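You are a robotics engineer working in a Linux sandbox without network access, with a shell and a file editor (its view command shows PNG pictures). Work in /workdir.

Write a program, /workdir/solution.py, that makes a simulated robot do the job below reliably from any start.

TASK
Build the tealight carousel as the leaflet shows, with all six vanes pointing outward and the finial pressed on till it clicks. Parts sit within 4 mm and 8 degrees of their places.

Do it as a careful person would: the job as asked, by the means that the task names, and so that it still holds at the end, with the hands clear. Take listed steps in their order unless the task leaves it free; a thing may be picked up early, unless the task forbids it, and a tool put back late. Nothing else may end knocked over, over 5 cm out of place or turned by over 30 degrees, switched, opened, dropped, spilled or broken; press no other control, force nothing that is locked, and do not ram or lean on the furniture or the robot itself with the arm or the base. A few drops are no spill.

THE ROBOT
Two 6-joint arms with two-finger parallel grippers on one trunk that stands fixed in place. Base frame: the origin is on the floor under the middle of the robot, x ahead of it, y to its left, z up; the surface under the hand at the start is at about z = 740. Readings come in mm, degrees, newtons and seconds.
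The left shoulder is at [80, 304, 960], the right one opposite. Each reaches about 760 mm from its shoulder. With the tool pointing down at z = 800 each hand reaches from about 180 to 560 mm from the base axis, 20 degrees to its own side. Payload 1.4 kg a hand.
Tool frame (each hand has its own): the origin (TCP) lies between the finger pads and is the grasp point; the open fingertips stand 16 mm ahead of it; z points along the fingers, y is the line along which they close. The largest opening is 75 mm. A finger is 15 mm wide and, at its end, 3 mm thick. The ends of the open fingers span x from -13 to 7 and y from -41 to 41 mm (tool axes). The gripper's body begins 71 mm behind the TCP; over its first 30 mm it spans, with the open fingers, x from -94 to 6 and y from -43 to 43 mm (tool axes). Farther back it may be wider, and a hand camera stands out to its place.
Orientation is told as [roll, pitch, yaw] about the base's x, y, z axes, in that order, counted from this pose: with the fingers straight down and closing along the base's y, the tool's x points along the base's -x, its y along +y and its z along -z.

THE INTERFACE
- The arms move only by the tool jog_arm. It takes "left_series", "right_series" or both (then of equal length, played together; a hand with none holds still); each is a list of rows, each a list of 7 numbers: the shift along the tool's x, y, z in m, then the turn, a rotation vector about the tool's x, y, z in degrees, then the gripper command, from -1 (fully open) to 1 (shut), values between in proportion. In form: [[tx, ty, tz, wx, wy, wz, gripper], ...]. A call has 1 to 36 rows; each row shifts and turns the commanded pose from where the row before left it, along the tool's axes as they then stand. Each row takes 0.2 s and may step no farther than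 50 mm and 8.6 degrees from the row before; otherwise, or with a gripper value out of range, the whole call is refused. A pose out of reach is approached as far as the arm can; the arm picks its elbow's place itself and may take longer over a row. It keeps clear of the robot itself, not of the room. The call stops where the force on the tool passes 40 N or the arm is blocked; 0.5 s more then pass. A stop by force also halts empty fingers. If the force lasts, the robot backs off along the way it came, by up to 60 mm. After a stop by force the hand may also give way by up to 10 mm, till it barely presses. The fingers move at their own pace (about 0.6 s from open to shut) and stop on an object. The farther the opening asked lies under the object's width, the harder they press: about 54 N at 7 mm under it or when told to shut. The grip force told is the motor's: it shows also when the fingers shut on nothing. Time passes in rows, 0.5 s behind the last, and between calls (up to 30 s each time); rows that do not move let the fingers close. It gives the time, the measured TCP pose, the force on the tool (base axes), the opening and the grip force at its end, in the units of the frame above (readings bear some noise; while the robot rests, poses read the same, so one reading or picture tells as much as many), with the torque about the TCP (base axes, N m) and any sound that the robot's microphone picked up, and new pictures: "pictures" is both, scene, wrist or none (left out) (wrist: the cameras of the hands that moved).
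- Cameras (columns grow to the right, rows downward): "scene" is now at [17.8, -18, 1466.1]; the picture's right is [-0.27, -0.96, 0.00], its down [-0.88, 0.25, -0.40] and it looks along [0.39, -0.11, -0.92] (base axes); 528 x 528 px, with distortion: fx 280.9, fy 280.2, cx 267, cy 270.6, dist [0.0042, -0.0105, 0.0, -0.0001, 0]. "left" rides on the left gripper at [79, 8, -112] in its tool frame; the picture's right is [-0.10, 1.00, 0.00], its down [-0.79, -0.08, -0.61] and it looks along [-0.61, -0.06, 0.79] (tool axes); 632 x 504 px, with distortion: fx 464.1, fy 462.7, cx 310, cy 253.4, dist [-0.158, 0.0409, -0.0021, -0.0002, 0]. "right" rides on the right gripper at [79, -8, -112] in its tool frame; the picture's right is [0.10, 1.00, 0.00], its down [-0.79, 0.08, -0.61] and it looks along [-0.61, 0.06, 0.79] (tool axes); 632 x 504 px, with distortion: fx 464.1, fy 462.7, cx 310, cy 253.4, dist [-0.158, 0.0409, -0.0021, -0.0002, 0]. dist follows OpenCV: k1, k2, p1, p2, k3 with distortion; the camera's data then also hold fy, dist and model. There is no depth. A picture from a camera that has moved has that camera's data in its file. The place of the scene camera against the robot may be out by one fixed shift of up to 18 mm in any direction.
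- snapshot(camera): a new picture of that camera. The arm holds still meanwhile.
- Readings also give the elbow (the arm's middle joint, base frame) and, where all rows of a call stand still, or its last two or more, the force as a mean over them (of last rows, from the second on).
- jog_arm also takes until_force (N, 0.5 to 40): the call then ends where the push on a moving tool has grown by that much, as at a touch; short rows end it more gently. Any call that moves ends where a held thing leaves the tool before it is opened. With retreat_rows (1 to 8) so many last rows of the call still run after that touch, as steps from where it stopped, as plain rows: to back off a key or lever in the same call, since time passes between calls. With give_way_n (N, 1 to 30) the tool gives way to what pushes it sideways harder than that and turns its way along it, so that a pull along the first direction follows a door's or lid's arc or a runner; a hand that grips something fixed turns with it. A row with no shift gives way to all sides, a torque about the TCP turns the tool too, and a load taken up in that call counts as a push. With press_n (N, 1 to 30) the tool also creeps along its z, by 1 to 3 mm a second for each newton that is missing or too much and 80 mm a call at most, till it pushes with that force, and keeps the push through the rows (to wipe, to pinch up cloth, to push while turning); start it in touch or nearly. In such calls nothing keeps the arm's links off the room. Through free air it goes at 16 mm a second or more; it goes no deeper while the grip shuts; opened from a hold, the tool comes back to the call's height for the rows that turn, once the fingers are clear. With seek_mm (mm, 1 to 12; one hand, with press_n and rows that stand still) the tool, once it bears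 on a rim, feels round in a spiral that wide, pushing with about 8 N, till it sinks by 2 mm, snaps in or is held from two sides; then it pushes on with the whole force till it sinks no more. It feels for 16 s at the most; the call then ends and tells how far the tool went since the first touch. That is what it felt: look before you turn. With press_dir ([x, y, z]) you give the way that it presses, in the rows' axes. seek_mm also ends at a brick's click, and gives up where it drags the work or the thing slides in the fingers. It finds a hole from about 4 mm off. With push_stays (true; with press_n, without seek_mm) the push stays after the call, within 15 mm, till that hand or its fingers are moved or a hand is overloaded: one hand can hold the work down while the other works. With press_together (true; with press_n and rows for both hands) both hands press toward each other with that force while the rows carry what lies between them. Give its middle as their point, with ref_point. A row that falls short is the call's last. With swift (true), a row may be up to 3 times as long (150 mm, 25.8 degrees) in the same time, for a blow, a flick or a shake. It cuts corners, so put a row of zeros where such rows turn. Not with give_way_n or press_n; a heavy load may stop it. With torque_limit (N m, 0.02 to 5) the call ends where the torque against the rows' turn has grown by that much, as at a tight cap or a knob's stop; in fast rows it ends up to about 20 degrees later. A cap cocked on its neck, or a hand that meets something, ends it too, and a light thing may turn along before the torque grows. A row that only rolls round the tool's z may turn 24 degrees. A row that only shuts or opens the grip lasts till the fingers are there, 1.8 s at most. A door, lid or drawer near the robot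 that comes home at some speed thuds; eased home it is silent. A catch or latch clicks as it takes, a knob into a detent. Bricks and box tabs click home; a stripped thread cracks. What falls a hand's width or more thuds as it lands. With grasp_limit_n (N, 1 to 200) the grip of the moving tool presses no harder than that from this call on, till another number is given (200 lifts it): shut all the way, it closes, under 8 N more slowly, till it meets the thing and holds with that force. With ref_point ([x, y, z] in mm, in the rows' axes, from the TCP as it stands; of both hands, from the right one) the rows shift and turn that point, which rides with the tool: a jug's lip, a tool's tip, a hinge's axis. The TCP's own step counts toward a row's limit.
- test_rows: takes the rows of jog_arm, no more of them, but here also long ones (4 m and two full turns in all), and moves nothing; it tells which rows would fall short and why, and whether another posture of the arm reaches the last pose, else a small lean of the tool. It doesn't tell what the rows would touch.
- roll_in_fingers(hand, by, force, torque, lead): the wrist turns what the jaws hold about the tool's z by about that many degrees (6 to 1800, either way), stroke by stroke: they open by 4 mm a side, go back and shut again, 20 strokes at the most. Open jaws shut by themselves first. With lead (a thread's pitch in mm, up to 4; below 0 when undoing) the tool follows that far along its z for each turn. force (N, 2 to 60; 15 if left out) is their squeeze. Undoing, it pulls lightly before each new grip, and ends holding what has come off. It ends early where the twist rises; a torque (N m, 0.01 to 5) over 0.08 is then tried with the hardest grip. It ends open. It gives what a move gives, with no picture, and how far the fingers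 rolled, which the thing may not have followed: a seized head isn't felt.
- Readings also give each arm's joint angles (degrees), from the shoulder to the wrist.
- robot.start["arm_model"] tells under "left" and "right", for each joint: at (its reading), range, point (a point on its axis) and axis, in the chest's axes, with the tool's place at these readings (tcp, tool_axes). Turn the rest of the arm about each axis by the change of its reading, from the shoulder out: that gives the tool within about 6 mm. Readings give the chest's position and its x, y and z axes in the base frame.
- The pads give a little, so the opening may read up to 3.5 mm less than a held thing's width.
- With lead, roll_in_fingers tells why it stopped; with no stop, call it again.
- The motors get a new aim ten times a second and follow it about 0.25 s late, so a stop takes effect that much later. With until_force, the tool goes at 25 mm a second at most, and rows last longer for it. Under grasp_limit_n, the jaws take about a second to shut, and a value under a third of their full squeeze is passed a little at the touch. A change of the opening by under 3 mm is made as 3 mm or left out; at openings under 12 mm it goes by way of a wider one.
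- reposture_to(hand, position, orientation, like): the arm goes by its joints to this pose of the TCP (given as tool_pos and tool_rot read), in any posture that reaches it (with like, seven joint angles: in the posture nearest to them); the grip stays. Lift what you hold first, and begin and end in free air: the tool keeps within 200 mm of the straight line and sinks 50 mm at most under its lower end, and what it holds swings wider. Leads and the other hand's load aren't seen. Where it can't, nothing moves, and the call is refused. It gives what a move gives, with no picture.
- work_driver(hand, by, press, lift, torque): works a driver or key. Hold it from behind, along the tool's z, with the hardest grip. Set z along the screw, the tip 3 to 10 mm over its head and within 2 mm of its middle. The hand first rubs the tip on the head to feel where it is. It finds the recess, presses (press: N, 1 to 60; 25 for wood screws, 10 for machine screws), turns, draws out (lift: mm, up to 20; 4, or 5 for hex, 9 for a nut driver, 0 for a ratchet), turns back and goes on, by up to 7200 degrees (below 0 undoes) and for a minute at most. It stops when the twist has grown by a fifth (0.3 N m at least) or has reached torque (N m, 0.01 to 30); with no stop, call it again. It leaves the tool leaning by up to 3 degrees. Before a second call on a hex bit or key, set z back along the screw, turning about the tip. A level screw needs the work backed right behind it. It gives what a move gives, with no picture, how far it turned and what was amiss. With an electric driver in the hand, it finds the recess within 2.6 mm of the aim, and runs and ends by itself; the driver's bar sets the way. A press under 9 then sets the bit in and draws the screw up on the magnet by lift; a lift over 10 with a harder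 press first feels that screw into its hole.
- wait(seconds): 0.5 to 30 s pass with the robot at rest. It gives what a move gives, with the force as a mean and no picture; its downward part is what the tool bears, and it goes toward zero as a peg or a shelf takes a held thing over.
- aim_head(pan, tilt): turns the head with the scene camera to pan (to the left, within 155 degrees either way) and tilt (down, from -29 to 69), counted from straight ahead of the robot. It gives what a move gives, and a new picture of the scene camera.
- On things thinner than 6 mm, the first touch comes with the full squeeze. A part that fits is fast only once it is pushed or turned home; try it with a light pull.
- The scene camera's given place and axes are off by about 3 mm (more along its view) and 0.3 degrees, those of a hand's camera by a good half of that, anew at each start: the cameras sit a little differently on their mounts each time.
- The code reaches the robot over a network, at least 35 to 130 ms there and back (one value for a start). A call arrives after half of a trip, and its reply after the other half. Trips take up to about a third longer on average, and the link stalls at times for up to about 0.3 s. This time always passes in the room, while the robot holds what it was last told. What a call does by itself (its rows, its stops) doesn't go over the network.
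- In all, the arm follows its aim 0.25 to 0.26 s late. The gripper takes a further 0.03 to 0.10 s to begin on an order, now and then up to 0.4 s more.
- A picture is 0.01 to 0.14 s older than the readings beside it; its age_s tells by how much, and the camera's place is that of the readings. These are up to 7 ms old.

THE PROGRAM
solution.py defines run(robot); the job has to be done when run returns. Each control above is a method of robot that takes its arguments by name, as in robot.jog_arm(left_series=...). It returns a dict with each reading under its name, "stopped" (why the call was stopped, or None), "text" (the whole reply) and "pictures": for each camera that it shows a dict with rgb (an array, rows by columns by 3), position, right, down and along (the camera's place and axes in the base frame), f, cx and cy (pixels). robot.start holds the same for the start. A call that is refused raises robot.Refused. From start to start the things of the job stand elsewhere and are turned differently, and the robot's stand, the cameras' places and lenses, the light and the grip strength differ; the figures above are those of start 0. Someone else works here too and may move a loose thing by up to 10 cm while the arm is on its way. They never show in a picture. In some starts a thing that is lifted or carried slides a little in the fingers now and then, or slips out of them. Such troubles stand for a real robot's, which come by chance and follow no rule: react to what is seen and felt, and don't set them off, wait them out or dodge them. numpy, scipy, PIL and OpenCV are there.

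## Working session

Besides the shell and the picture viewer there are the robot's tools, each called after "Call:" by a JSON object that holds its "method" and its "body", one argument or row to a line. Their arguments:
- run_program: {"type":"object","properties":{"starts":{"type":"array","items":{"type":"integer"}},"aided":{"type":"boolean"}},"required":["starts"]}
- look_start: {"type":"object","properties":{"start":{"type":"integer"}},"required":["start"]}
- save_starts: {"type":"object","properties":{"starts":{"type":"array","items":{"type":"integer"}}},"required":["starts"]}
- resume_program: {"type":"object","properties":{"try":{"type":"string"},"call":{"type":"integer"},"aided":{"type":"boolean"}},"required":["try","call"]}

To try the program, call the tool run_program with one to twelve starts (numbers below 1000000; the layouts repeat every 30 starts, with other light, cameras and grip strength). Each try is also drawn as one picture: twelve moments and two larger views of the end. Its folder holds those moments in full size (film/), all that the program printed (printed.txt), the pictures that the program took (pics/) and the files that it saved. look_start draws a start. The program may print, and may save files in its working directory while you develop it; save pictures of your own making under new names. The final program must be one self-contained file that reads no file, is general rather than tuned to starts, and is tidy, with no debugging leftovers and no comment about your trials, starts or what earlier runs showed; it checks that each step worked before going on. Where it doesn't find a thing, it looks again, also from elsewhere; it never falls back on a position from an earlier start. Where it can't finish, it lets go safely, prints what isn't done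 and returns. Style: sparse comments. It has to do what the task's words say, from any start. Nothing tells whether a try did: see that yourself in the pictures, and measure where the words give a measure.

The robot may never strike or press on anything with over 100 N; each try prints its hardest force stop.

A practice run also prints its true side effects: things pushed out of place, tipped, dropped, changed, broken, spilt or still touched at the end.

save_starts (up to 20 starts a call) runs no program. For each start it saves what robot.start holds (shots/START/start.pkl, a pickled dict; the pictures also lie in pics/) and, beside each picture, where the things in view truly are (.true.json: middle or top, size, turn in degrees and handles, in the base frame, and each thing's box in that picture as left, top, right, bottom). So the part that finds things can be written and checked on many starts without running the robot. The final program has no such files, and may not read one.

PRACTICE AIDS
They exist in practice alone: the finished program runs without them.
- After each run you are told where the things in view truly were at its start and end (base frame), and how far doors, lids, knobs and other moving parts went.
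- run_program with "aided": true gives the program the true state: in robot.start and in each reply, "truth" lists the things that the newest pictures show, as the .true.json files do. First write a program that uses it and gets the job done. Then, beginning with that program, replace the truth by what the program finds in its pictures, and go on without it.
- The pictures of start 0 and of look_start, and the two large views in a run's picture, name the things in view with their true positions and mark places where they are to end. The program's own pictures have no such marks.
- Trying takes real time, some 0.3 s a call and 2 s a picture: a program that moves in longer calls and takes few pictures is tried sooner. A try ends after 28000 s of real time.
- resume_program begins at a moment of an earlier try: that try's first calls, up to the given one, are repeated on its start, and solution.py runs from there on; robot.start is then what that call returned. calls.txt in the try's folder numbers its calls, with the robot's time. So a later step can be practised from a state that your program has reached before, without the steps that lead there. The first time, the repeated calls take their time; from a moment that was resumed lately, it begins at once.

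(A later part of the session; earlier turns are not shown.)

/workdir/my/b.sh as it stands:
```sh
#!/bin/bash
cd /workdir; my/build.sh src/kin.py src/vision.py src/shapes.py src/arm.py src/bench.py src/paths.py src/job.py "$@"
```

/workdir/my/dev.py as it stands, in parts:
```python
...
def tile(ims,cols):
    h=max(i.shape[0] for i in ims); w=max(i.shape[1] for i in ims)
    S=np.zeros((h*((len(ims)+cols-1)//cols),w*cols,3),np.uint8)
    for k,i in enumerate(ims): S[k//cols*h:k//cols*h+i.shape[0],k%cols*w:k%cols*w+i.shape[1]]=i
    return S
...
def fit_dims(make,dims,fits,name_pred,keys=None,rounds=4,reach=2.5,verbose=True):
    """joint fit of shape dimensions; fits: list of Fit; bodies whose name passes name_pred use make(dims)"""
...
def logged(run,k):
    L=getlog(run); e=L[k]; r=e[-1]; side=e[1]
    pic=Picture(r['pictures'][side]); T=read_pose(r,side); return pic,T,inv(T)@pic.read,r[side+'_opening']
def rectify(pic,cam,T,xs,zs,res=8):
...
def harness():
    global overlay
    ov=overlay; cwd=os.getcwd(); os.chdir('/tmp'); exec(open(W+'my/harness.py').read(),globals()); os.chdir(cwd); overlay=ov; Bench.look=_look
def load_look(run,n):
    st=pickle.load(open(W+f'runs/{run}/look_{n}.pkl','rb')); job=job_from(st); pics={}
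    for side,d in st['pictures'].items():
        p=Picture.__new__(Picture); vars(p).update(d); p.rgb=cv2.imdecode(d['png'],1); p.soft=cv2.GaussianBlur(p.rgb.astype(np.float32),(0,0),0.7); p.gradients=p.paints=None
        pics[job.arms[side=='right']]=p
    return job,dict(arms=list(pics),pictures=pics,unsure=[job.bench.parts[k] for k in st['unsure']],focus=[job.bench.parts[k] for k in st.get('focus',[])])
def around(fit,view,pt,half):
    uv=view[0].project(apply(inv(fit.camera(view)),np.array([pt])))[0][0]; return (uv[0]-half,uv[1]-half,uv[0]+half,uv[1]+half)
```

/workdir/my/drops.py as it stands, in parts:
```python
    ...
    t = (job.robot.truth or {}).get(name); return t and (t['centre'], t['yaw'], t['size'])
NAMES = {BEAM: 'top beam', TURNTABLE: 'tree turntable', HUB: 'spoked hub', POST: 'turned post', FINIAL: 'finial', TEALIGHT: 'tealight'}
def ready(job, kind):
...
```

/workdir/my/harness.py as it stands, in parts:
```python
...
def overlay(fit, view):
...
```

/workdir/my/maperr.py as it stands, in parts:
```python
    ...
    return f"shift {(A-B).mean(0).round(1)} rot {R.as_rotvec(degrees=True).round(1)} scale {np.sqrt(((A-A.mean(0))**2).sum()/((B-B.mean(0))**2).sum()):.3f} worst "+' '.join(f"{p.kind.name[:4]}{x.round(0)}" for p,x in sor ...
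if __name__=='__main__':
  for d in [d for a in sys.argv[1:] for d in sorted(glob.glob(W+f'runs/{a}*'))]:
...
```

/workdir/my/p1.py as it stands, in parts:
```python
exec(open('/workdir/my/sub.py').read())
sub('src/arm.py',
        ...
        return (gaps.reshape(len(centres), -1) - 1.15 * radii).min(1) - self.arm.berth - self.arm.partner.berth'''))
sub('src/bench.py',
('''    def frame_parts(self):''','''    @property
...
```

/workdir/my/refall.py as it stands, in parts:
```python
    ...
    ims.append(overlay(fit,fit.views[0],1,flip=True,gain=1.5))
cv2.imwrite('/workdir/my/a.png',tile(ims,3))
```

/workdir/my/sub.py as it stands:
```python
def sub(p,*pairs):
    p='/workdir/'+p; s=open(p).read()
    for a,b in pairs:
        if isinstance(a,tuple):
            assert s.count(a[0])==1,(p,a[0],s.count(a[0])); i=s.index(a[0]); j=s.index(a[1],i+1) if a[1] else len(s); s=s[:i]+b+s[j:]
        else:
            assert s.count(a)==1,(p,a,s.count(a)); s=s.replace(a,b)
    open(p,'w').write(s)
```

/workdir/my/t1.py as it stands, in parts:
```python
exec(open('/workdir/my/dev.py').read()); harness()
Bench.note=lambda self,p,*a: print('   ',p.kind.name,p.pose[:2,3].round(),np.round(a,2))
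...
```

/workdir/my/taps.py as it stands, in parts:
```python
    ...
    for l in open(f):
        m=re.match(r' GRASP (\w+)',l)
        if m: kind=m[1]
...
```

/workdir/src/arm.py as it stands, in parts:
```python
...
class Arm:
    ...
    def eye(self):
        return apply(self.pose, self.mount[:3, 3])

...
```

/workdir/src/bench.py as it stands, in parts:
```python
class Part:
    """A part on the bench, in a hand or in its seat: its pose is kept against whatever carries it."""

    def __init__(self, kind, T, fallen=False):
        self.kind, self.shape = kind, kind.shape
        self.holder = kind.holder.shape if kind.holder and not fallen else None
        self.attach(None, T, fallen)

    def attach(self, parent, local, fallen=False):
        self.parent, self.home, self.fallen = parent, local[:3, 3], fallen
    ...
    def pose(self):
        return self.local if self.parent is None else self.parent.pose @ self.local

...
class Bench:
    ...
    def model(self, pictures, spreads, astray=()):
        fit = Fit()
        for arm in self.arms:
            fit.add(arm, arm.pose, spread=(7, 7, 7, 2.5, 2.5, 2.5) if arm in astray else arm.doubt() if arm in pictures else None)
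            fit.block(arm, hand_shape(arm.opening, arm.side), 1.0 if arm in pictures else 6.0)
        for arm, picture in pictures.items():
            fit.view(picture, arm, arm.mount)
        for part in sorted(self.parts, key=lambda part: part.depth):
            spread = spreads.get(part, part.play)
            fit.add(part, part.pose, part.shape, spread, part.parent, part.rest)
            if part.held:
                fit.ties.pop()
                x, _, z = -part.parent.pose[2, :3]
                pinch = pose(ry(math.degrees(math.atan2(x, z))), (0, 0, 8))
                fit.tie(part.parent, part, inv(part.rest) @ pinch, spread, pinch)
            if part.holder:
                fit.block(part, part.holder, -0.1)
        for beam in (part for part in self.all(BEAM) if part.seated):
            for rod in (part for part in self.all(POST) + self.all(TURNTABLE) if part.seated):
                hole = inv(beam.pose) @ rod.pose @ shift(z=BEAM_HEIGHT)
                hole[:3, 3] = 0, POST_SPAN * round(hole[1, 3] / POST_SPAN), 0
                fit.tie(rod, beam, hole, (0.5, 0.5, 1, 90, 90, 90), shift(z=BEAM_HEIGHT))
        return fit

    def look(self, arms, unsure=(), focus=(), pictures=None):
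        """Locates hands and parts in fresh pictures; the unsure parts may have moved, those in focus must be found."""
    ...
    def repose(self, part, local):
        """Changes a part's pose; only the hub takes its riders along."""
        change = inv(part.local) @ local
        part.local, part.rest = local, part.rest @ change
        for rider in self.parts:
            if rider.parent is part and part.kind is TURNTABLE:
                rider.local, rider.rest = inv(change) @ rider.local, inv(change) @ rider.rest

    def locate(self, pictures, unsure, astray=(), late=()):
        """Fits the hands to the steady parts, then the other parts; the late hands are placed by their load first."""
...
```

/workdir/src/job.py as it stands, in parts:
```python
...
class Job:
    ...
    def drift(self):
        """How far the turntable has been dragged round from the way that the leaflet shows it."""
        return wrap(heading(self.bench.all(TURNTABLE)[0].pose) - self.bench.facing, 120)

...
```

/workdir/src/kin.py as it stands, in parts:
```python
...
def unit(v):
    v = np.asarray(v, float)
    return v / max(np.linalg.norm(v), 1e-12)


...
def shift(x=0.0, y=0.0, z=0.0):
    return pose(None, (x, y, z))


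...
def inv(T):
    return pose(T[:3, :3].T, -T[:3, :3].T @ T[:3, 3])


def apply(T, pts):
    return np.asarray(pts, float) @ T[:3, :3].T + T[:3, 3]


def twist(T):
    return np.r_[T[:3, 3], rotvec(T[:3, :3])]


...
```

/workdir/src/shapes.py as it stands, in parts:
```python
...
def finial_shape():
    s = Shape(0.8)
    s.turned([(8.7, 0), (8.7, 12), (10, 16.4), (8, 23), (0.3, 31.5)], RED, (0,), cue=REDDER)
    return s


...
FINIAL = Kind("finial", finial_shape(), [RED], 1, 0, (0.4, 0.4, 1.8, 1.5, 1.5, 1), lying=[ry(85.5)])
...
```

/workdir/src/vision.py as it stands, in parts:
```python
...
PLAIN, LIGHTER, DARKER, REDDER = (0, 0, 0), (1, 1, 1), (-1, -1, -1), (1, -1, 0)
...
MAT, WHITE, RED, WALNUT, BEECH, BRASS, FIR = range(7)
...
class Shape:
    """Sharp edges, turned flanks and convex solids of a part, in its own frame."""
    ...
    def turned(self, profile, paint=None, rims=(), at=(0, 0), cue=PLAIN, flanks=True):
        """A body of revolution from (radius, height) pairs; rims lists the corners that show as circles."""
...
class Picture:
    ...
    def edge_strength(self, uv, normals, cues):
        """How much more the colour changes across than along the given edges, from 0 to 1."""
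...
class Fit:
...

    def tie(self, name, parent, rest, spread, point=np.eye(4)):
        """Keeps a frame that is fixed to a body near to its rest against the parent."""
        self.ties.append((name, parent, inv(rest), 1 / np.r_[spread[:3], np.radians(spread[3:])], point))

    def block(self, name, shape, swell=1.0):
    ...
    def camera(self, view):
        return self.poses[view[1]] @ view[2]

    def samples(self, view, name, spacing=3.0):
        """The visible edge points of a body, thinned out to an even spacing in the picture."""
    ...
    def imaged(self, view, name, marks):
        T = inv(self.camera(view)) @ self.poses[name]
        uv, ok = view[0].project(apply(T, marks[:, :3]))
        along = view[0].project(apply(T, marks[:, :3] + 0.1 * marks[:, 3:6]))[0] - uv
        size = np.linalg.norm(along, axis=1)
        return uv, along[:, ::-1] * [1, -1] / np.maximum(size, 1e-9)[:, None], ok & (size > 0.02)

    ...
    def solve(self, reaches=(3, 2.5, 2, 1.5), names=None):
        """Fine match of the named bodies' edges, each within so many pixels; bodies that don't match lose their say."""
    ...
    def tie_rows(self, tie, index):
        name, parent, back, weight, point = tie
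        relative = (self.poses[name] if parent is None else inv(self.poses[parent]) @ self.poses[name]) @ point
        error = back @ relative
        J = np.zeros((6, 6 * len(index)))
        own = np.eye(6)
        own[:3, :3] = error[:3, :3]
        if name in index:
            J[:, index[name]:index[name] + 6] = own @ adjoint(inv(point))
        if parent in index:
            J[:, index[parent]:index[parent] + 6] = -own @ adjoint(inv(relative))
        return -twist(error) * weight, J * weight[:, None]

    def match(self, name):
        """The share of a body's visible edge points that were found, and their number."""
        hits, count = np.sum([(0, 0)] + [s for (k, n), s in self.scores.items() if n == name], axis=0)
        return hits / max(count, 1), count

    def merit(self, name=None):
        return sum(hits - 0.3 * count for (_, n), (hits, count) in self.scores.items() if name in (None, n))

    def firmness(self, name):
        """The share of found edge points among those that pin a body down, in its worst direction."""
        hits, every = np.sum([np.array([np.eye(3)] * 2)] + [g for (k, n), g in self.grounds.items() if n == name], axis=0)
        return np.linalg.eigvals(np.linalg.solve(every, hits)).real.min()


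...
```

```bash
cd /workdir && cat > my/heldbias.py <<'E'
exec(open('/workdir/my/dev.py').read()); harness()
import re
def looks_of(run,kinds):
    kind=None; last=None; out=[]; 
    for l in open(f'/workdir/runs/{run}/out.txt'):
        m=re.match(r' GRASP (\w+)',l)
        if m: kind=m[1]
        m=re.match(r'\s+look (\d+)',l)
        if m: last=int(m[1])
        if 'hover' in l and kind in kinds: out.append([kind,last,[],0])
        if 'poised' in l and out and kind in kinds and out[-1][0]==kind: out[-1][2].append(last); out[-1][3]+=1
    return out
if __name__=='__main__':
  kinds=sys.argv[1].split(',')
  for run in sys.argv[2:]:
    for kind,hover,poised,taps in looks_of(run,kinds):
        if not poised: continue
        job,k=load_look(run,poised[0]); b=job.bench
        if len(k['pictures'])<2: print(run,kind,'one eye',taps); continue
        arm=[a for a in job.arms if a.held][0]; part=arm.held; L0=part.local.copy()
        fit=b.locate(k['pictures'],[])
        sc=lambda f:' '.join('%d/%d'%f.scores.get((i,part),(0,0)) for i in range(2))
        sight=unit(L0[:3,3]-arm.mount[:3,3]); res=[]
        for d in (-4.5,-3,-1.5,0,1.5,3,4.5):
            keep=part.local,part.rest; b.repose(part,shift(*d*sight)@part.local)
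            f=b.locate(k['pictures'],[]); res.append((f.merit(part),d,sc(f),(inv(f.poses[arm])@f.poses[part]-L0)[:3,3]@sight)); part.local,part.rest=keep
        best=max(res)
        print(run,kind,poised[0],'taps',taps,'now',sc(fit),'firm %.2f'%fit.firmness(part),'| best d',best[1],best[2],'%.1f'%best[3],[round(r[0]) for r in res],flush=True)
E
(python3 my/heldbias.py finial 045_start0 045_start1 045_start110 045_start23 045_start3 045_start57 045_start65 043_start28 043_start57 > /tmp/a.txt 2>&1 &
python3 my/heldbias.py finial 043_start65 043_start69 043_start72 043_start73 043_start79 043_start83 043_start88 043_start94 030_start18 030_start26 > /tmp/b.txt 2>&1; wait); sleep 20; cat /tmp/a.txt /tmp/b.txt
```

```text
045_start0 finial 845 taps 12 now 52/56 4/16 firm 0.18 | best d 0 51/56 4/16 -0.0 [12, 21, 31, 33, 24, 25, 14]
045_start0 finial 924 taps 3 now 42/55 4/16 firm 0.18 | best d -1.5 45/58 6/17 -1.4 [9, 24, 28, 25, 25, 27, 14]
045_start1 finial 733 taps 1 now 57/67 5/16 firm 0.19 | best d 1.5 49/65 18/21 1.6 [11, 18, 32, 36, 41, 34, 15]
045_start110 finial 690 taps 1 now 41/52 6/17 firm 0.18 | best d 1.5 35/51 16/16 1.5 [10, 23, 25, 25, 31, 24, 14]
045_start23 finial 658 taps 1 now 50/54 6/17 firm 0.18 | best d 0 50/54 6/17 -0.0 [14, 28, 33, 35, 31, 16, 2]
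045_start3 finial 622 taps 12 now 53/56 6/16 firm 0.19 | best d 0 53/56 6/16 -0.0 [16, 24, 32, 37, 35, 24, 9]
045_start3 finial 702 taps 7 now 55/59 5/16 firm 0.27 | best d 0 55/59 6/16 -0.0 [13, 21, 31, 38, 33, 26, 8]
045_start57 finial 572 taps 6 now 47/51 5/18 firm 0.16 | best d 3 29/49 25/25 3.0 [18, 25, 31, 30, 23, 32, 10]
045_start57 finial 629 taps 1 now 3/71 0/22 firm 0.02 | best d -3 5/74 3/24 -3.1 [-23, -21, -26, -25, -28, -24, -24]
045_start57 finial 655 taps 1 now 0/44 0/44 firm 0.03 | best d 4.5 0/41 3/46 4.5 [-27, -26, -27, -27, -26, -25, -23]
045_start65 finial 630 taps 1 now 51/61 11/16 firm 0.69 | best d 0 51/61 11/16 0.1 [14, 21, 31, 39, 31, 10, -1]
043_start28 finial 709 taps 1 now 44/53 6/18 firm 0.23 | best d -1.5 48/53 8/17 -1.4 [6, 25, 35, 29, 32, 18, 24]
043_start57 finial 788 taps 1 now 43/52 5/20 firm 0.23 | best d 1.5 36/54 15/19 1.4 [11, 20, 28, 26, 29, 13, 9]
043_start65 finial 987 taps 1 now 57/61 6/17 firm 0.20 | best d 1.5 52/64 17/17 1.4 [14, 22, 35, 40, 45, 16, 5]
043_start69 finial 650 taps 1 now 43/63 12/19 firm 0.49 | best d 1.5 38/53 17/19 1.4 [16, 28, 31, 30, 33, 21, 19]
043_start72 finial 692 taps 10 now 38/47 6/15 firm 0.31 | best d -1.5 41/51 4/14 -1.6 [5, 17, 26, 25, 20, 20, 10]
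043_start73 finial 683 taps 1 now 42/53 6/20 firm 0.19 | best d 1.5 38/56 17/18 1.4 [13, 24, 26, 25, 33, 18, 14]
043_start79 finial 819 taps 10 now 52/65 5/15 firm 0.20 | best d 0 52/65 5/15 -0.0 [10, 13, 22, 33, 30, 17, 17]
043_start79 finial 887 taps 10 now 53/65 5/15 firm 0.18 | best d 0 53/65 5/15 0.0 [17, 28, 33, 34, 30, 22, 18]
043_start79 finial 959 taps 10 now 59/65 3/15 firm 0.18 | best d 0 59/65 3/15 0.0 [6, 15, 31, 38, 37, 28, 24]
043_start83 finial 692 taps 1 now 57/60 7/19 firm 0.25 | best d 1.5 52/65 16/17 1.4 [17, 19, 33, 40, 43, 15, 7]
043_start88 finial 685 taps 1 now 37/50 15/19 firm 0.66 | best d 0 38/50 14/19 0.0 [23, 23, 29, 31, 30, 4, 6]
043_start94 finial 732 taps 10 now 59/63 6/15 firm 0.35 | best d 0 59/63 6/15 0.0 [12, 21, 34, 42, 37, 30, 8]
030_start18 finial 622 taps 7 now 47/52 5/15 firm 0.21 | best d 0 47/52 5/15 -0.0 [5, 22, 27, 32, 23, 24, 14]
030_start26 finial 676 taps 10 now 55/58 7/14 firm 0.54 | best d 0 55/58 7/14 0.0 [17, 16, 31, 40, 35, 24, 15]
030_start26 finial 755 taps 5 now 55/58 5/19 firm 0.15 | best d 0 55/58 5/19 -0.3 [16, 20, 29, 37, 26, 24, 10]
```

```bash
cd /workdir && cat > my/t1.py <<'E'
exec(open('/workdir/my/heldbias.py').read().split("if __name__")[0])
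ims=[]
for run,n,d in [('045_start57',572,3),('045_start0',845,0),('045_start3',622,0),('043_start94',732,0),('043_start79',819,0),('043_start83',692,1.5)]:
    job,k=load_look(run,n); b=job.bench; arm=[a for a in job.arms if a.held][0]; part=arm.held
    sight=unit(part.local[:3,3]-arm.mount[:3,3]); b.repose(part,shift(*d*sight)@part.local)
    fit=b.locate(k['pictures'],[])
    for v in fit.views:
        c=around(fit,v,apply(fit.poses[part],(0,0,10)),60 if v[1] is arm else 34)
        ims+=[overlay(fit,v,200/(60 if v[1] is arm else 34),c,flip=True,gain=1.1)]
cv2.imwrite(W+'my/a.png',tile(ims,4))
E
python3 my/t1.py
```

```text
(no output)
```

View /workdir/my/a.png

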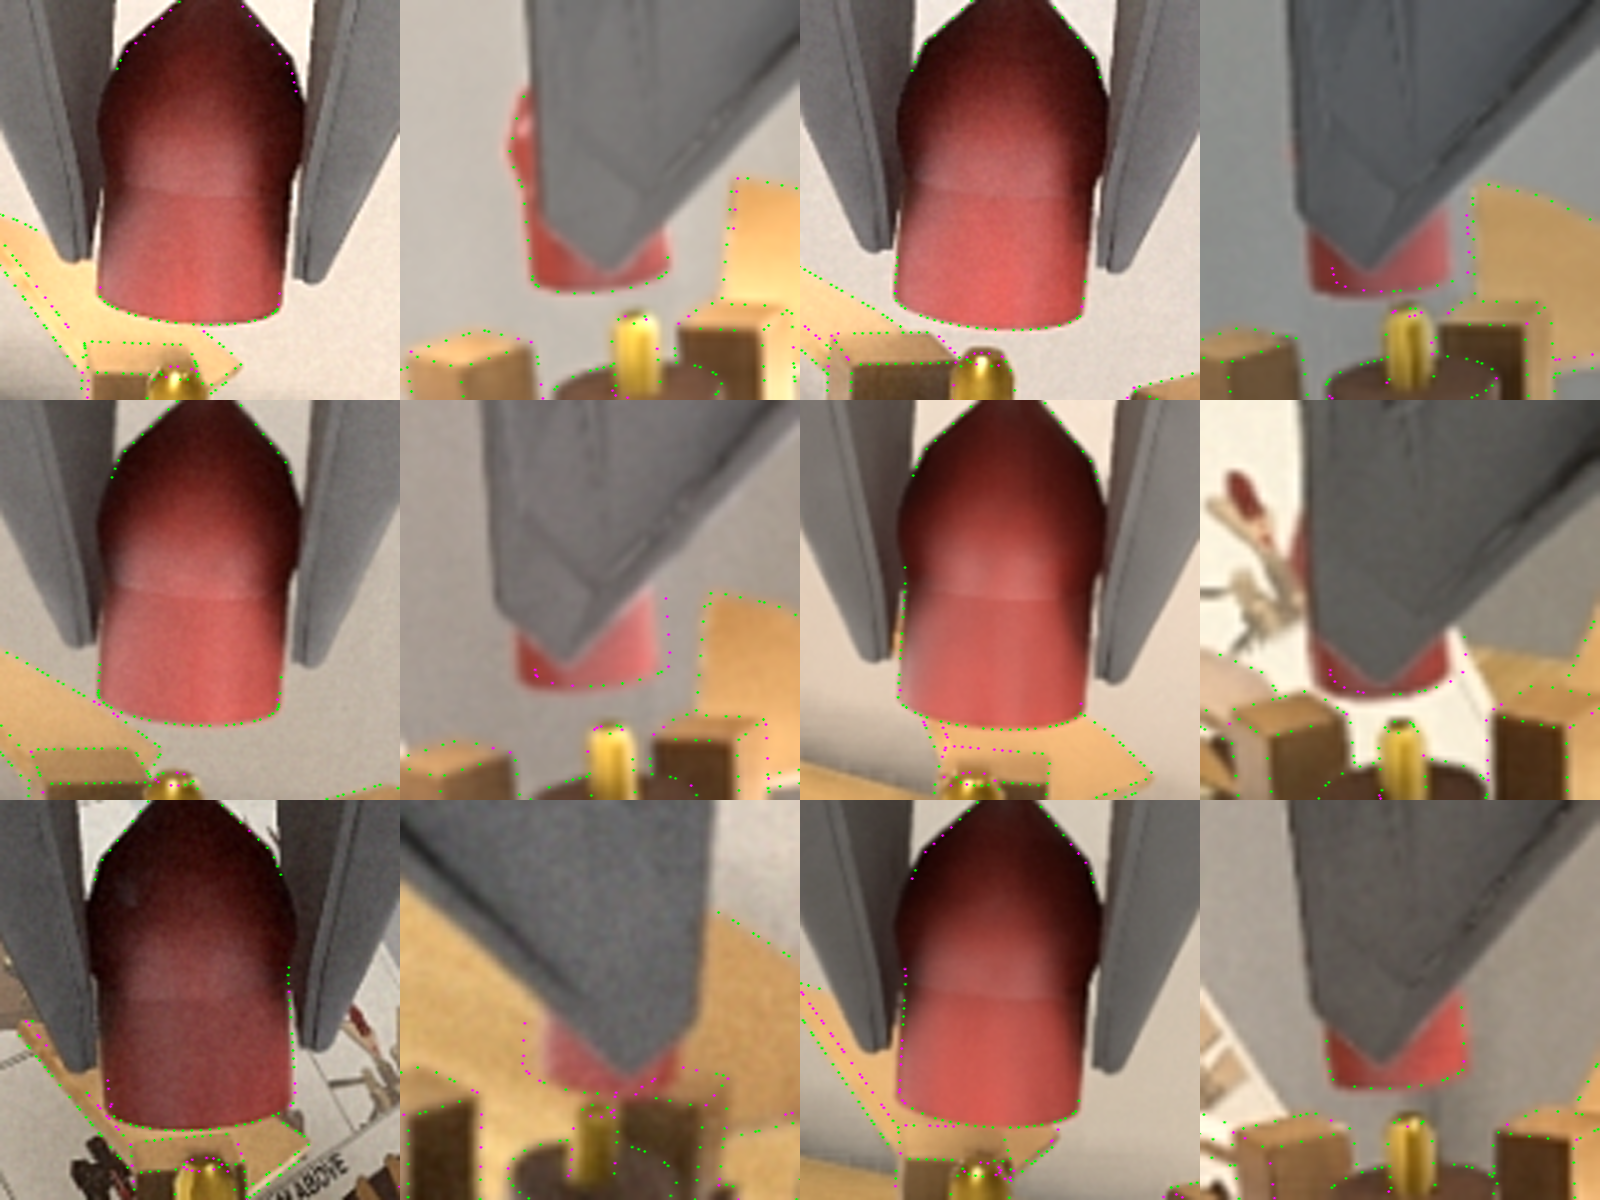

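```bash
cd /workdir && sed -n 1,128p src/vision.py | sed -n 20,128p; cat > my/t2.py <<'E'
exec(open('/workdir/my/heldbias.py').read().split("if __name__")[0])
fits=[]; info=[]
runs='045_start0 045_start1 045_start110 045_start23 045_start3 045_start57 045_start65 043_start28 043_start57 043_start65 043_start69 043_start72 043_start73 043_start83 043_start88 043_start94 030_start18 030_start26 030_start15 030_start16 030_start17 030_start21 030_start25 030_start29 030_start8'.split()
for run in runs:
    L=looks_of(run,['finial'])
    if not L or not L[0][2]: continue
    job,k=load_look(run,L[0][2][0]); b=job.bench; arm=[a for a in job.arms if a.held][0]; part=arm.held
    if len(k['pictures'])<2: continue
    fit=b.locate(k['pictures'],[]); T0=fit.poses[part].copy(); sight=unit(T0[:3,3]-fit.camera(fit.views[0])[:3,3]); res=[]
    for d in np.arange(-3,5.1,0.25):
        fit.poses[part]=shift(*d*sight)@T0; mk=fit.samples(fit.views[1],part,1.5); uv,nr,_=fit.imaged(fit.views[1],part,mk)
        res.append((fit.views[1][0].edge_strength(uv[None],nr,mk[:,6:]).mean(),d))
    s,d=max(res); fit.poses[part]=shift(*d*sight)@T0
    fit.ties=[t for t in fit.ties if t[0] is not part and t[1] is not part]
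    fit.tie(part,arm,inv(fit.poses[arm])@fit.poses[part],(2,2,2,2,2,1))
    print(run,L[0][3],'d',d,'strength %.2f'%s,'open %.1f'%arm.opening,flush=True)
    if s>0.3: fits.append(fit); info.append((run,part,T0,sight))
def make(D):
    s=Shape(0.8); s.turned([(D['r0'],0),(D['r1'],D['z1']),(D['r2'],D['z2']),(D['r3'],D['z3']),(0.3,D['z4'])],RED,(0,),cue=REDDER); return s
D=dict(r0=8.9,r1=8.9,z1=12,r2=10.2,z2=16.8,r3=8.2,z3=23.5,z4=32.2)
for _ in range(2):
    D=fit_dims(make,D,fits,lambda n:getattr(n,'kind',None) is FINIAL,rounds=3,reach=2)
ims=[]
for f,(run,part,T0,sight) in zip(fits,info):
    f.shapes[part]=make(D); f.solve((2,1.5)); print(run,[f.scores[i,part] for i in range(2)],'%.2f'%((f.poses[part]-T0)[:3,3]@sight))
    if len(ims)<12:
      for v in f.views:
        h=70 if v is f.views[0] else 34
        ims+=[overlay(f,v,200/h,around(f,v,apply(f.poses[part],(0,0,14)),h),flip=True,gain=1.1)]
cv2.imwrite(W+'my/a.png',tile(ims,4))
E
python3 my/t2.py
```

```text
    def mark(self, pts, tangents, cue):
        rows = np.c_[pts, np.broadcast_to(tangents, pts.shape), np.broadcast_to(cue, pts.shape)]
        self.marks = np.vstack([self.marks, rows])

    def line(self, a, b, cue=PLAIN):
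        a, b = np.asarray(a, float), np.asarray(b, float)
        n = max(1, int(np.linalg.norm(b - a) / self.step) - 1)
        self.mark(a + np.outer(np.arange(1, n + 1) / (n + 1), b - a), unit(b - a), cue)

    def outline(self, pts, cue=PLAIN):
        for a, b in zip(pts, np.roll(pts, -1, axis=0)):
            self.line(a, b, cue)

    def circle(self, r, z, at=(0, 0), cue=PLAIN):
        n = max(16, int(2 * math.pi * r / self.step))
        a = np.arange(n) * 2 * math.pi / n
        self.mark(np.c_[at[0] + r * np.cos(a), at[1] + r * np.sin(a), np.full(n, z)], np.c_[-np.sin(a), np.cos(a), 0 * a], cue)

    def solid(self, pts, paint=None):
        pts = np.asarray(pts, float)
        self.solids.append(np.unique(np.round(ConvexHull(pts).equations, 4), axis=0))
        self.corners.append(pts)
        self.paints.append(paint)
        self.balls = np.vstack([self.balls, np.r_[pts.mean(0), np.linalg.norm(pts - pts.mean(0), axis=1).max()]])

    def prism(self, low, high, paint=None, edges="low high side"):
        self.solid(np.vstack([low, high]), paint)
        if "low" in edges:
            self.outline(low)
        if "high" in edges:
            self.outline(high)
        if "side" in edges:
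            for a, b in zip(low, high):
                self.line(a, b)

    def box(self, xs, ys, zs, paint=None, edges="low high side", turn=0):
        self.prism(rectangle(xs, ys, zs[0], turn), rectangle(xs, ys, zs[1], turn), paint, edges)

    def turned(self, profile, paint=None, rims=(), at=(0, 0), cue=PLAIN, flanks=True):
        """A body of revolution from (radius, height) pairs; rims lists the corners that show as circles."""
        a = np.arange(14) * math.pi / 7
        for (r0, z0), (r1, z1) in zip(profile, profile[1:]):
            if z1 - z0 < 0.01:
                continue
            self.solid([(at[0] + r * math.cos(t), at[1] + r * math.sin(t), z) for r, z in ((r0, z0), (r1, z1)) for t in a], paint)
            if flanks:
                n = max(1, int((z1 - z0) / self.step))
                t = (np.arange(n) + 0.5) / n
                rows = np.c_[np.tile(at, (n, 1)), z0 + t * (z1 - z0), r0 + t * (r1 - r0), np.tile([(r1 - r0) / (z1 - z0), *cue], (n, 1))]
                self.flanks = np.vstack([self.flanks, rows])
        for k in rims:
            self.circle(*profile[k], at)

    def edges(self, eye):
        """Rows of point, direction and cue for the edges as seen from the eye."""
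        x, y, z, r, slope = self.flanks[:, :5].T
        dx, dy = eye[0] - x, eye[1] - y
        c = (r + slope * (eye[2] - z)) / np.maximum(np.hypot(dx, dy), 1e-6)
        rows = [self.marks]
        for sign in (-1, 1):
            a = np.arctan2(dy, dx) + sign * np.arccos(np.clip(c, -1, 1))
            tangents = sign * np.c_[slope * np.cos(a), slope * np.sin(a), np.ones(len(a))]
            rows.append(np.c_[x + r * np.cos(a), y + r * np.sin(a), z, tangents, self.flanks[:, 5:]][np.abs(c) < 0.97])
        return np.vstack(rows)

    def distances(self, pts):
        """Roughly how far the points lie outside each solid."""
        return np.array([(pts @ planes[:, :3].T + planes[:, 3]).max(1) for planes in self.solids])

    @cached_property
    def skin(self):
        """Points spread over the solids' surfaces."""
        pts, spacing = [], 4.0
        for corners in self.corners:
            for a, b, c in corners[ConvexHull(corners).simplices]:
                n = int(max(np.linalg.norm([b - a, c - b, a - c], axis=1)) / spacing) + 1
                u, v = np.nonzero(np.tri(n + 1)[::-1])
                pts.append(a + np.outer(u / n, b - a) + np.outer(v / n, c - a))
        pts = np.vstack(pts)
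        return pts[np.unique(np.round(pts / spacing), axis=0, return_index=True)[1]]

    def hides(self, eye, pts, swell=-0.12):
        """Which of the points lie behind this shape's solids."""
        hidden = np.zeros(len(pts), bool)
        rays = pts - eye
        towards = self.balls[:, :3] - eye
        along = towards @ rays.T / np.linalg.norm(rays, axis=1)
        close = (towards ** 2).sum(1)[:, None] - along ** 2 < (self.balls[:, 3:] + max(swell, 0)) ** 2
        for k in np.nonzero(close.any(1))[0]:
            planes, near = self.solids[k], np.nonzero(close[k])[0]
            gap = planes[:, :3] @ eye + planes[:, 3] - swell
            rate = rays[near] @ planes[:, :3].T
            t = -gap / np.where(np.abs(rate) < 1e-9, 1e-9, rate)
            enter = np.where(rate < 0, t, 0).max(1)
            leave = np.where(rate >= 0, t, 1).min(1)
            hidden[near[np.maximum(enter, 0) < np.minimum(leave, 1)]] = True
        return hidden


def rectangle(xs, ys, z, turn=0):
    return np.array([(xs[0], ys[0], z), (xs[1], ys[0], z), (xs[1], ys[1], z), (xs[0], ys[1], z)], float) @ rz(turn).T


class Picture:
    """A camera picture with its lens, its colour gradients and its paints."""

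    def __init__(self, data):
        self.rgb = np.asarray(data["rgb"])
045_start0 12 d 2.5 strength 0.75 open 19.1
045_start1 1 d 2.0 strength 0.78 open 19.4
045_start110 1 d 1.25 strength 0.83 open 19.2
045_start23 1 d 2.5 strength 0.74 open 18.9
045_start3 12 d 3.0 strength 0.70 open 19.1
045_start57 6 d 3.25 strength 0.84 open 19.1
045_start65 1 d 0.5 strength 0.74 open 19.2
043_start57 1 d 1.25 strength 0.72 open 19.1
043_start65 1 d 1.75 strength 0.77 open 19.3
043_start83 1 d 1.5 strength 0.77 open 19.4
043_start94 10 d 2.0 strength 0.89 open 19.4
030_start18 7 d 3.0 strength 0.80 open 18.9
030_start26 10 d 4.0 strength 0.73 open 19.2
030_start15 2 d 1.5 strength 0.79 open 18.7
030_start16 2 d 1.75 strength 0.76 open 19.1
030_start17 1 d 1.75 strength 0.74 open 19.4
030_start21 1 d 1.25 strength 0.77 open 19.0
030_start25 2 d 2.5 strength 0.80 open 19.1
030_start29 1 d 1.25 strength 0.81 open 19.2
030_start8 4 d 2.5 strength 0.76 open 19.2
r0=8.96(0.03) r1=8.74(0.08) z1=10.92(0.79) r2=10.36(0.28) z2=16.70(0.79) r3=7.83(0.10) z3=23.88(0.13) z4=31.43(0.06)
r0=8.96(0.03) r1=8.74(0.08) z1=10.92(0.77) r2=10.35(0.27) z2=16.74(0.75) r3=7.82(0.10) z3=23.89(0.13) z4=31.42(0.06)
045_start0 [(51, 52), (18, 19)] 2.69
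045_start1 [(58, 59), (21, 23)] 1.99
045_start110 [(53, 53), (15, 16)] 1.51
045_start23 [(54, 54), (18, 18)] 1.81
045_start3 [(50, 50), (18, 18)] 2.09
045_start57 [(46, 47), (26, 26)] 2.85
045_start65 [(52, 57), (17, 21)] 0.90
043_start57 [(48, 49), (17, 21)] 1.14
043_start65 [(51, 51), (20, 20)] 1.45
043_start83 [(48, 49), (19, 19)] 1.20
043_start94 [(56, 56), (22, 22)] 2.22
030_start18 [(49, 49), (19, 19)] 2.62
030_start26 [(54, 54), (16, 17)] 3.22
030_start15 [(59, 59), (19, 19)] 1.22
030_start16 [(52, 53), (16, 16)] 1.47
030_start17 [(59, 59), (23, 25)] 1.18
030_start21 [(53, 53), (28, 29)] 0.87
030_start25 [(48, 48), (19, 20)] 2.32
030_start29 [(61, 62), (18, 19)] 1.11
030_start8 [(51, 51), (17, 19)] 2.14
```

View /workdir/my/a.png

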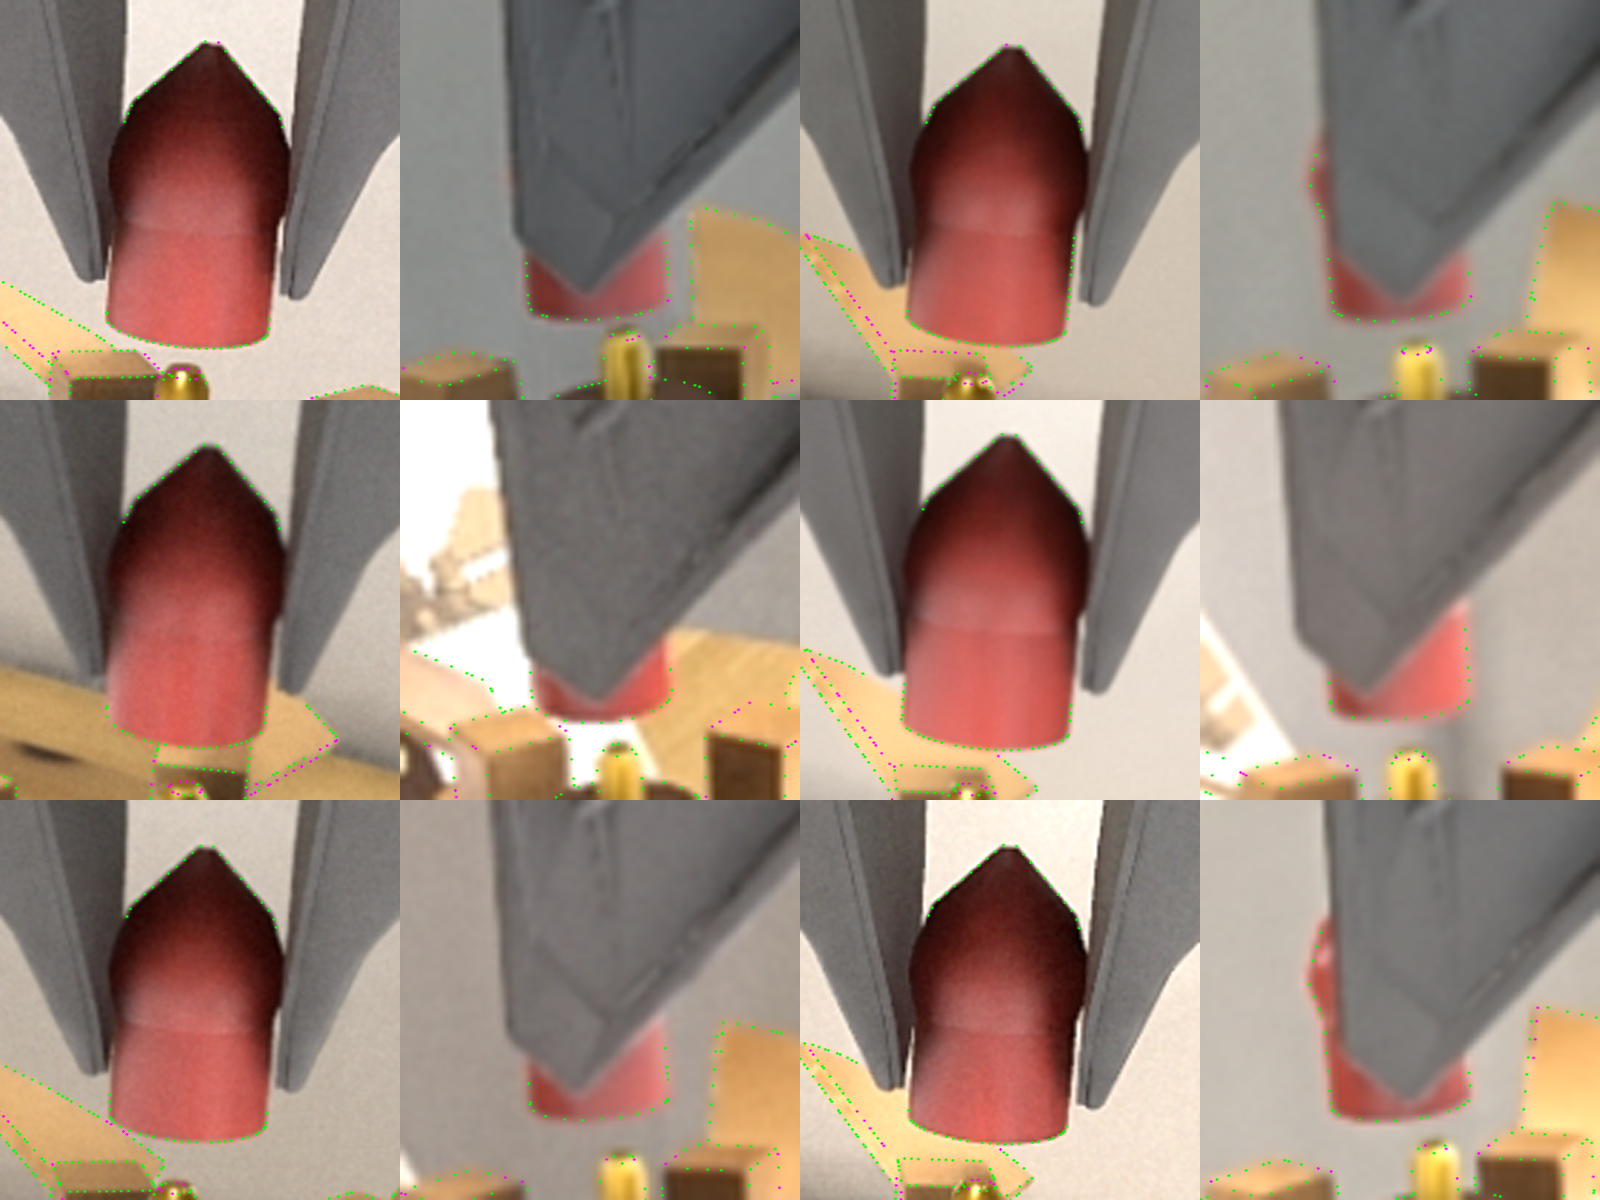

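```bash
cd /workdir && cat > my/t3.py <<'E'
exec(open('/workdir/my/heldbias.py').read().split("if __name__")[0])
for run in sys.argv[1:]:
  for kind,hover,poised,taps in looks_of(run,['tealight','turntable','post','beam','hub','vane']):
    if not poised: continue
    job,k=load_look(run,poised[0]); b=job.bench; arm=[a for a in job.arms if a.held][0]; part=arm.held
    if len(k['pictures'])<2: print(run,kind,'one eye'); continue
    fit=b.locate(k['pictures'],[]); T0=fit.poses[part].copy(); sight=unit(T0[:3,3]-fit.camera(fit.views[0])[:3,3]); res=[]
    sc=[fit.scores.get((i,part),(0,0)) for i in range(2)]
    for d in np.arange(-4,4.1,0.25):
        fit.poses[part]=shift(*d*sight)@T0; mk=fit.samples(fit.views[1],part,2)
        if len(mk)<5: continue
        uv,nr,_=fit.imaged(fit.views[1],part,mk)
        res.append((fit.views[1][0].edge_strength(uv[None],nr,mk[:,6:]).mean(),d))
    s,d=max(res,default=(0,0))
    print(run,kind,poised[0],'taps',taps,'d',d,'strength %.2f'%s,sc,flush=True)
E
(python3 my/t3.py 045_start0 045_start1 045_start110 045_start23 045_start3 > /tmp/a.txt 2>&1 &
python3 my/t3.py 045_start57 045_start65 045_start2 043_start72 043_start79 043_start94 > /tmp/b.txt 2>&1; wait); cat /tmp/a.txt /tmp/b.txt > /tmp/c.txt; python3 - <<'E'
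import re,collections,numpy as np
D=collections.defaultdict(list)
for l in open('/tmp/c.txt'):
    m=re.match(r'(\S+) (\w+) (\d+) taps (\d+) d (\S+) strength (\S+) (.*)',l)
    if not m: print(l.strip()); continue
    sc=eval(m[7]); D[m[2]].append((int(m[4]),float(m[5]),float(m[6]),sc[0][0]/max(sc[0][1],1),sc[1][0]/max(sc[1][1],1),sc[1][1]))
    if abs(float(m[5]))>1: print(l.strip())
for k,v in D.items():
    v=np.array(v); print(k,len(v),'mean',v.mean(0).round(2),'sd d',v[:,1].std().round(2))
E
```

```text
045_start1 vane 482 taps 1 d -1.75 strength 0.50 [(77, 90), (75, 105)]
045_start110 tealight 65 taps 1 d -3.75 strength 0.71 [(111, 133), (10, 48)]
045_start110 tealight 96 taps 1 d -2.25 strength 0.66 [(121, 143), (5, 67)]
045_start23 tealight 109 taps 1 d -1.25 strength 0.69 [(121, 136), (27, 62)]
045_start23 vane 407 taps 2 d -2.25 strength 0.44 [(54, 85), (82, 119)]
045_start23 vane 526 taps 2 d -1.75 strength 0.42 [(45, 72), (72, 119)]
045_start3 tealight 104 taps 1 d -1.25 strength 0.74 [(107, 129), (28, 50)]
045_start3 tealight 141 taps 1 d -2.0 strength 0.77 [(124, 135), (13, 61)]
045_start57 tealight 126 taps 1 d -1.5 strength 0.70 [(116, 132), (22, 60)]
045_start65 tealight 117 taps 1 d -2.5 strength 0.75 [(117, 144), (20, 62)]
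045_start2 tealight 81 taps 1 d -1.25 strength 0.77 [(104, 135), (25, 50)]
045_start2 tealight 111 taps 1 d -1.25 strength 0.72 [(131, 133), (15, 57)]
045_start2 tealight 148 taps 1 d -1.25 strength 0.72 [(125, 133), (27, 68)]
043_start72 vane 391 taps 6 d -2.75 strength 0.51 [(50, 76), (74, 112)]
043_start79 tealight 71 taps 1 d -2.75 strength 0.23 [(49, 144), (13, 76)]
043_start79 vane 496 taps 4 d -1.25 strength 0.59 [(85, 102), (104, 131)]
043_start79 vane 768 taps 1 d -1.25 strength 0.53 [(69, 91), (67, 99)]
043_start94 tealight 35 taps 1 d -3.25 strength 0.67 [(107, 131), (16, 66)]
043_start94 tealight 97 taps 1 d -2.0 strength 0.75 [(129, 134), (14, 63)]
043_start94 tealight 128 taps 2 d -1.75 strength 0.72 [(125, 136), (2, 56)]
043_start94 vane 412 taps 10 d -1.25 strength 0.54 [(82, 89), (92, 125)]
tealight 44 mean [ 1.05 -0.97  0.69  0.78  0.58 60.09] sd d 0.89
turntable 11 mean [ 1.0900e+00 -5.0000e-02  7.2000e-01  9.4000e-01  9.0000e-01  4.2364e+02] sd d 0.14
post 22 mean [  1.41   0.17   0.74   0.83   0.9  134.05] sd d 0.31
beam 14 mean [7.2100e+00 2.0000e-02 6.7000e-01 8.8000e-01 8.5000e-01 1.3879e+02] sd d 0.22
hub 11 mean [  1.09   0.     0.55   0.88   0.78 349.  ] sd d 0.21
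vane 75 mean [  1.36  -0.22   0.54   0.78   0.79 117.61] sd d 0.66
```

```bash
cd /workdir && python3 - <<'E'
exec(open('/workdir/my/sub.py').read())
sub('src/shapes.py',("[(8.7, 0), (8.7, 12), (10, 16.4), (8, 23), (0.3, 31.5)]","[(8.95, 0), (8.75, 11), (10.35, 16.7), (7.8, 23.9), (0.3, 31.4)]"))
sub('src/vision.py',
 ('''    def tie(self, name, parent, rest, spread, point=np.eye(4)):
        """Keeps a frame that is fixed to a body near to its rest against the parent."""
        self.ties.append((name, parent, inv(rest), 1 / np.r_[spread[:3], np.radians(spread[3:])], point))
''','''    def tie(self, name, parent, rest, spread, point=np.eye(4), slide=(0, 0, 0)):
        """Keeps a frame that is fixed to a body near to its rest against the parent; slide is a further way to move."""
        slide = np.r_[slide, 0, 0, 0]
        cover = np.diag(np.r_[spread[:3], np.radians(spread[3:])] ** 2) + np.outer(slide, slide)
        self.ties.append((name, parent, inv(rest), np.linalg.inv(np.linalg.cholesky(cover)), point))
'''),
 ("return -twist(error) * weight, J * weight[:, None]","return -weight @ twist(error), weight @ J"))
sub('src/bench.py',
 ('''                fit.tie(part.parent, part, inv(part.rest) @ pinch, spread, pinch)
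''','''                sight = unit(apply(inv(pinch), part.parent.mount[:3, 3]))
                fit.tie(part.parent, part, inv(part.rest) @ pinch, spread, pinch, DEPTH_DOUBT * (len(pictures) > 1) * sight)
'''),
 ('class Part:\n','DEPTH_DOUBT = 1.5  # mm by which a hand\'s own camera misjudges how far away its load is\n\n\nclass Part:\n'))
E
cat > my/t3.py <<'E'
exec(open('/workdir/my/heldbias.py').read().split("if __name__")[0])
for run in sys.argv[1:]:
  for kind,hover,poised,taps in looks_of(run,['tealight','post','beam','vane','finial']):
    if not poised: continue
    job,k=load_look(run,poised[0]); b=job.bench; arm=[a for a in job.arms if a.held][0]; part=arm.held
    if len(k['pictures'])<2: print(run,kind,'one eye'); continue
    L0=part.local.copy(); t0=time.process_time()
    fit=b.look(**k); t0=time.process_time()-t0; T0=fit.poses[part].copy(); sight=unit(T0[:3,3]-fit.camera(fit.views[0])[:3,3]); res=[]
    sc=[fit.scores.get((i,part),(0,0)) for i in range(2)]; moved=(T0-arm.pose@L0)[:3,3]@sight
    for d in np.arange(-4,4.1,0.25):
        fit.poses[part]=shift(*d*sight)@T0; mk=fit.samples(fit.views[1],part,2)
        if len(mk)<5: continue
        uv,nr,_=fit.imaged(fit.views[1],part,mk)
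        res.append((fit.views[1][0].edge_strength(uv[None],nr,mk[:,6:]).mean(),d))
    s,d=max(res,default=(0,0))
    print(run,kind,poised[0],'taps',taps,'d',d,'strength %.2f'%s,sc,'| moved %.1f t %.1f'%(moved,t0),flush=True)
E
cat > my/t3s.py <<'E'
import re,collections,numpy as np
np.set_printoptions(suppress=True)
D=collections.defaultdict(list)
for l in open('/tmp/c.txt'):
    m=re.match(r'(\S+) (\w+) (\d+) taps (\d+) d (\S+) strength (\S+) (.*) \| moved (\S+) t (\S+)',l)
    if not m: print(l.strip()); continue
    sc=eval(m[7]); D[m[2]].append((int(m[4]),float(m[5]),float(m[6]),sc[0][0]/max(sc[0][1],1),sc[1][0]/max(sc[1][1],1),sc[1][1],float(m[8]),float(m[9])))
    if abs(float(m[5]))>1 or m[2]=='finial' or (m[2]=='vane' and int(m[4])>2): print(l.strip())
for k,v in D.items():
    v=np.array(v); print(k,len(v),'mean',v.mean(0).round(2),'sd d',v[:,1].std().round(2),'sd moved',v[:,6].std().round(2))
E
(python3 my/t3.py 045_start0 045_start1 045_start110 045_start23 045_start3 > /tmp/a.txt 2>&1 &
python3 my/t3.py 045_start57 045_start65 045_start2 043_start72 043_start79 043_start94 > /tmp/b.txt 2>&1; wait); cat /tmp/a.txt /tmp/b.txt > /tmp/c.txt; python3 my/t3s.py
```

```text
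045_start0 finial 845 taps 12 d 0.5 strength 0.76 [(50, 51), (17, 19)] | moved 2.4 t 4.2
045_start0 finial 924 taps 3 d 0.25 strength 0.80 [(44, 50), (16, 17)] | moved 2.4 t 4.8
045_start1 vane 482 taps 1 d -1.25 strength 0.50 [(76, 88), (76, 105)] | moved -0.8 t 1.5
045_start1 finial 733 taps 1 d 0.5 strength 0.78 [(44, 49), (21, 23)] | moved 1.8 t 2.9
045_start110 tealight 65 taps 1 d -1.75 strength 0.72 [(104, 141), (25, 52)] | moved -2.3 t 17.9
045_start110 finial 690 taps 1 d 0.0 strength 0.79 [(45, 51), (15, 16)] | moved 1.4 t 4.3
045_start23 vane 457 taps 5 d -0.25 strength 0.46 [(72, 93), (90, 125)] | moved -1.7 t 1.3
045_start23 finial 658 taps 1 d 0.25 strength 0.73 [(53, 53), (17, 17)] | moved 1.7 t 8.0
045_start3 finial 622 taps 12 d 0.5 strength 0.72 [(48, 48), (17, 17)] | moved 1.8 t 2.1
045_start3 finial 702 taps 7 d 0.5 strength 0.67 [(53, 53), (17, 17)] | moved 2.3 t 4.4
045_start57 finial 572 taps 6 d 0.25 strength 0.84 [(45, 46), (26, 27)] | moved 2.6 t 4.1
045_start57 finial 629 taps 1 d -3.75 strength 0.06 [(1, 69), (0, 23)] | moved -0.1 t 51.1
045_start57 finial 655 taps 1 d 0.0 strength 0.38 [(0, 26), (21, 36)] | moved 13.6 t 49.5
045_start65 finial 630 taps 1 d -1.0 strength 0.70 [(52, 57), (17, 22)] | moved 1.3 t 2.8
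045_start2 finial 613 taps 1 d 0.25 strength 0.78 [(45, 45), (17, 18)] | moved 1.1 t 2.6
043_start72 vane 346 taps 3 d 0.5 strength 0.62 [(64, 77), (103, 119)] | moved -1.7 t 3.6
043_start72 vane 391 taps 6 d 0.0 strength 0.56 [(64, 79), (96, 111)] | moved -2.4 t 4.8
043_start72 finial 692 taps 10 d 0.75 strength 0.62 [(39, 41), (12, 16)] | moved 1.5 t 2.1
043_start79 vane 496 taps 4 d -0.5 strength 0.60 [(85, 105), (111, 127)] | moved -1.5 t 1.3
043_start79 finial 819 taps 10 d 0.5 strength 0.48 [(43, 52), (10, 17)] | moved 1.6 t 1.4
043_start79 finial 887 taps 10 d 1.25 strength 0.57 [(55, 60), (11, 18)] | moved 1.4 t 1.5
043_start79 finial 959 taps 10 d 0.75 strength 0.57 [(59, 62), (8, 16)] | moved 2.3 t 1.5
043_start94 tealight 67 taps 1 d -1.5 strength 0.61 [(100, 136), (19, 50)] | moved -0.3 t 2.4
043_start94 vane 412 taps 10 d 0.25 strength 0.60 [(79, 96), (98, 123)] | moved -2.4 t 1.1
043_start94 finial 732 taps 10 d -0.25 strength 0.89 [(52, 53), (20, 21)] | moved 2.1 t 1.5
tealight 44 mean [ 1.05 -0.48  0.7   0.74  0.74 59.52 -0.8   3.19] sd d 0.38 sd moved 1.17
post 22 mean [  1.41   0.08   0.74   0.83   0.9  133.95   0.01   2.11] sd d 0.28 sd moved 0.18
beam 14 mean [  7.21   0.05   0.67   0.88   0.85 139.14  -0.31   2.34] sd d 0.22 sd moved 0.57
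vane 75 mean [  1.36   0.06   0.55   0.79   0.83 116.73  -0.5    3.88] sd d 0.44 sd moved 0.65
finial 17 mean [ 5.71  0.07  0.66  0.83  0.79 20.    2.42  8.75] sd d 1.06 sd moved 2.86
```

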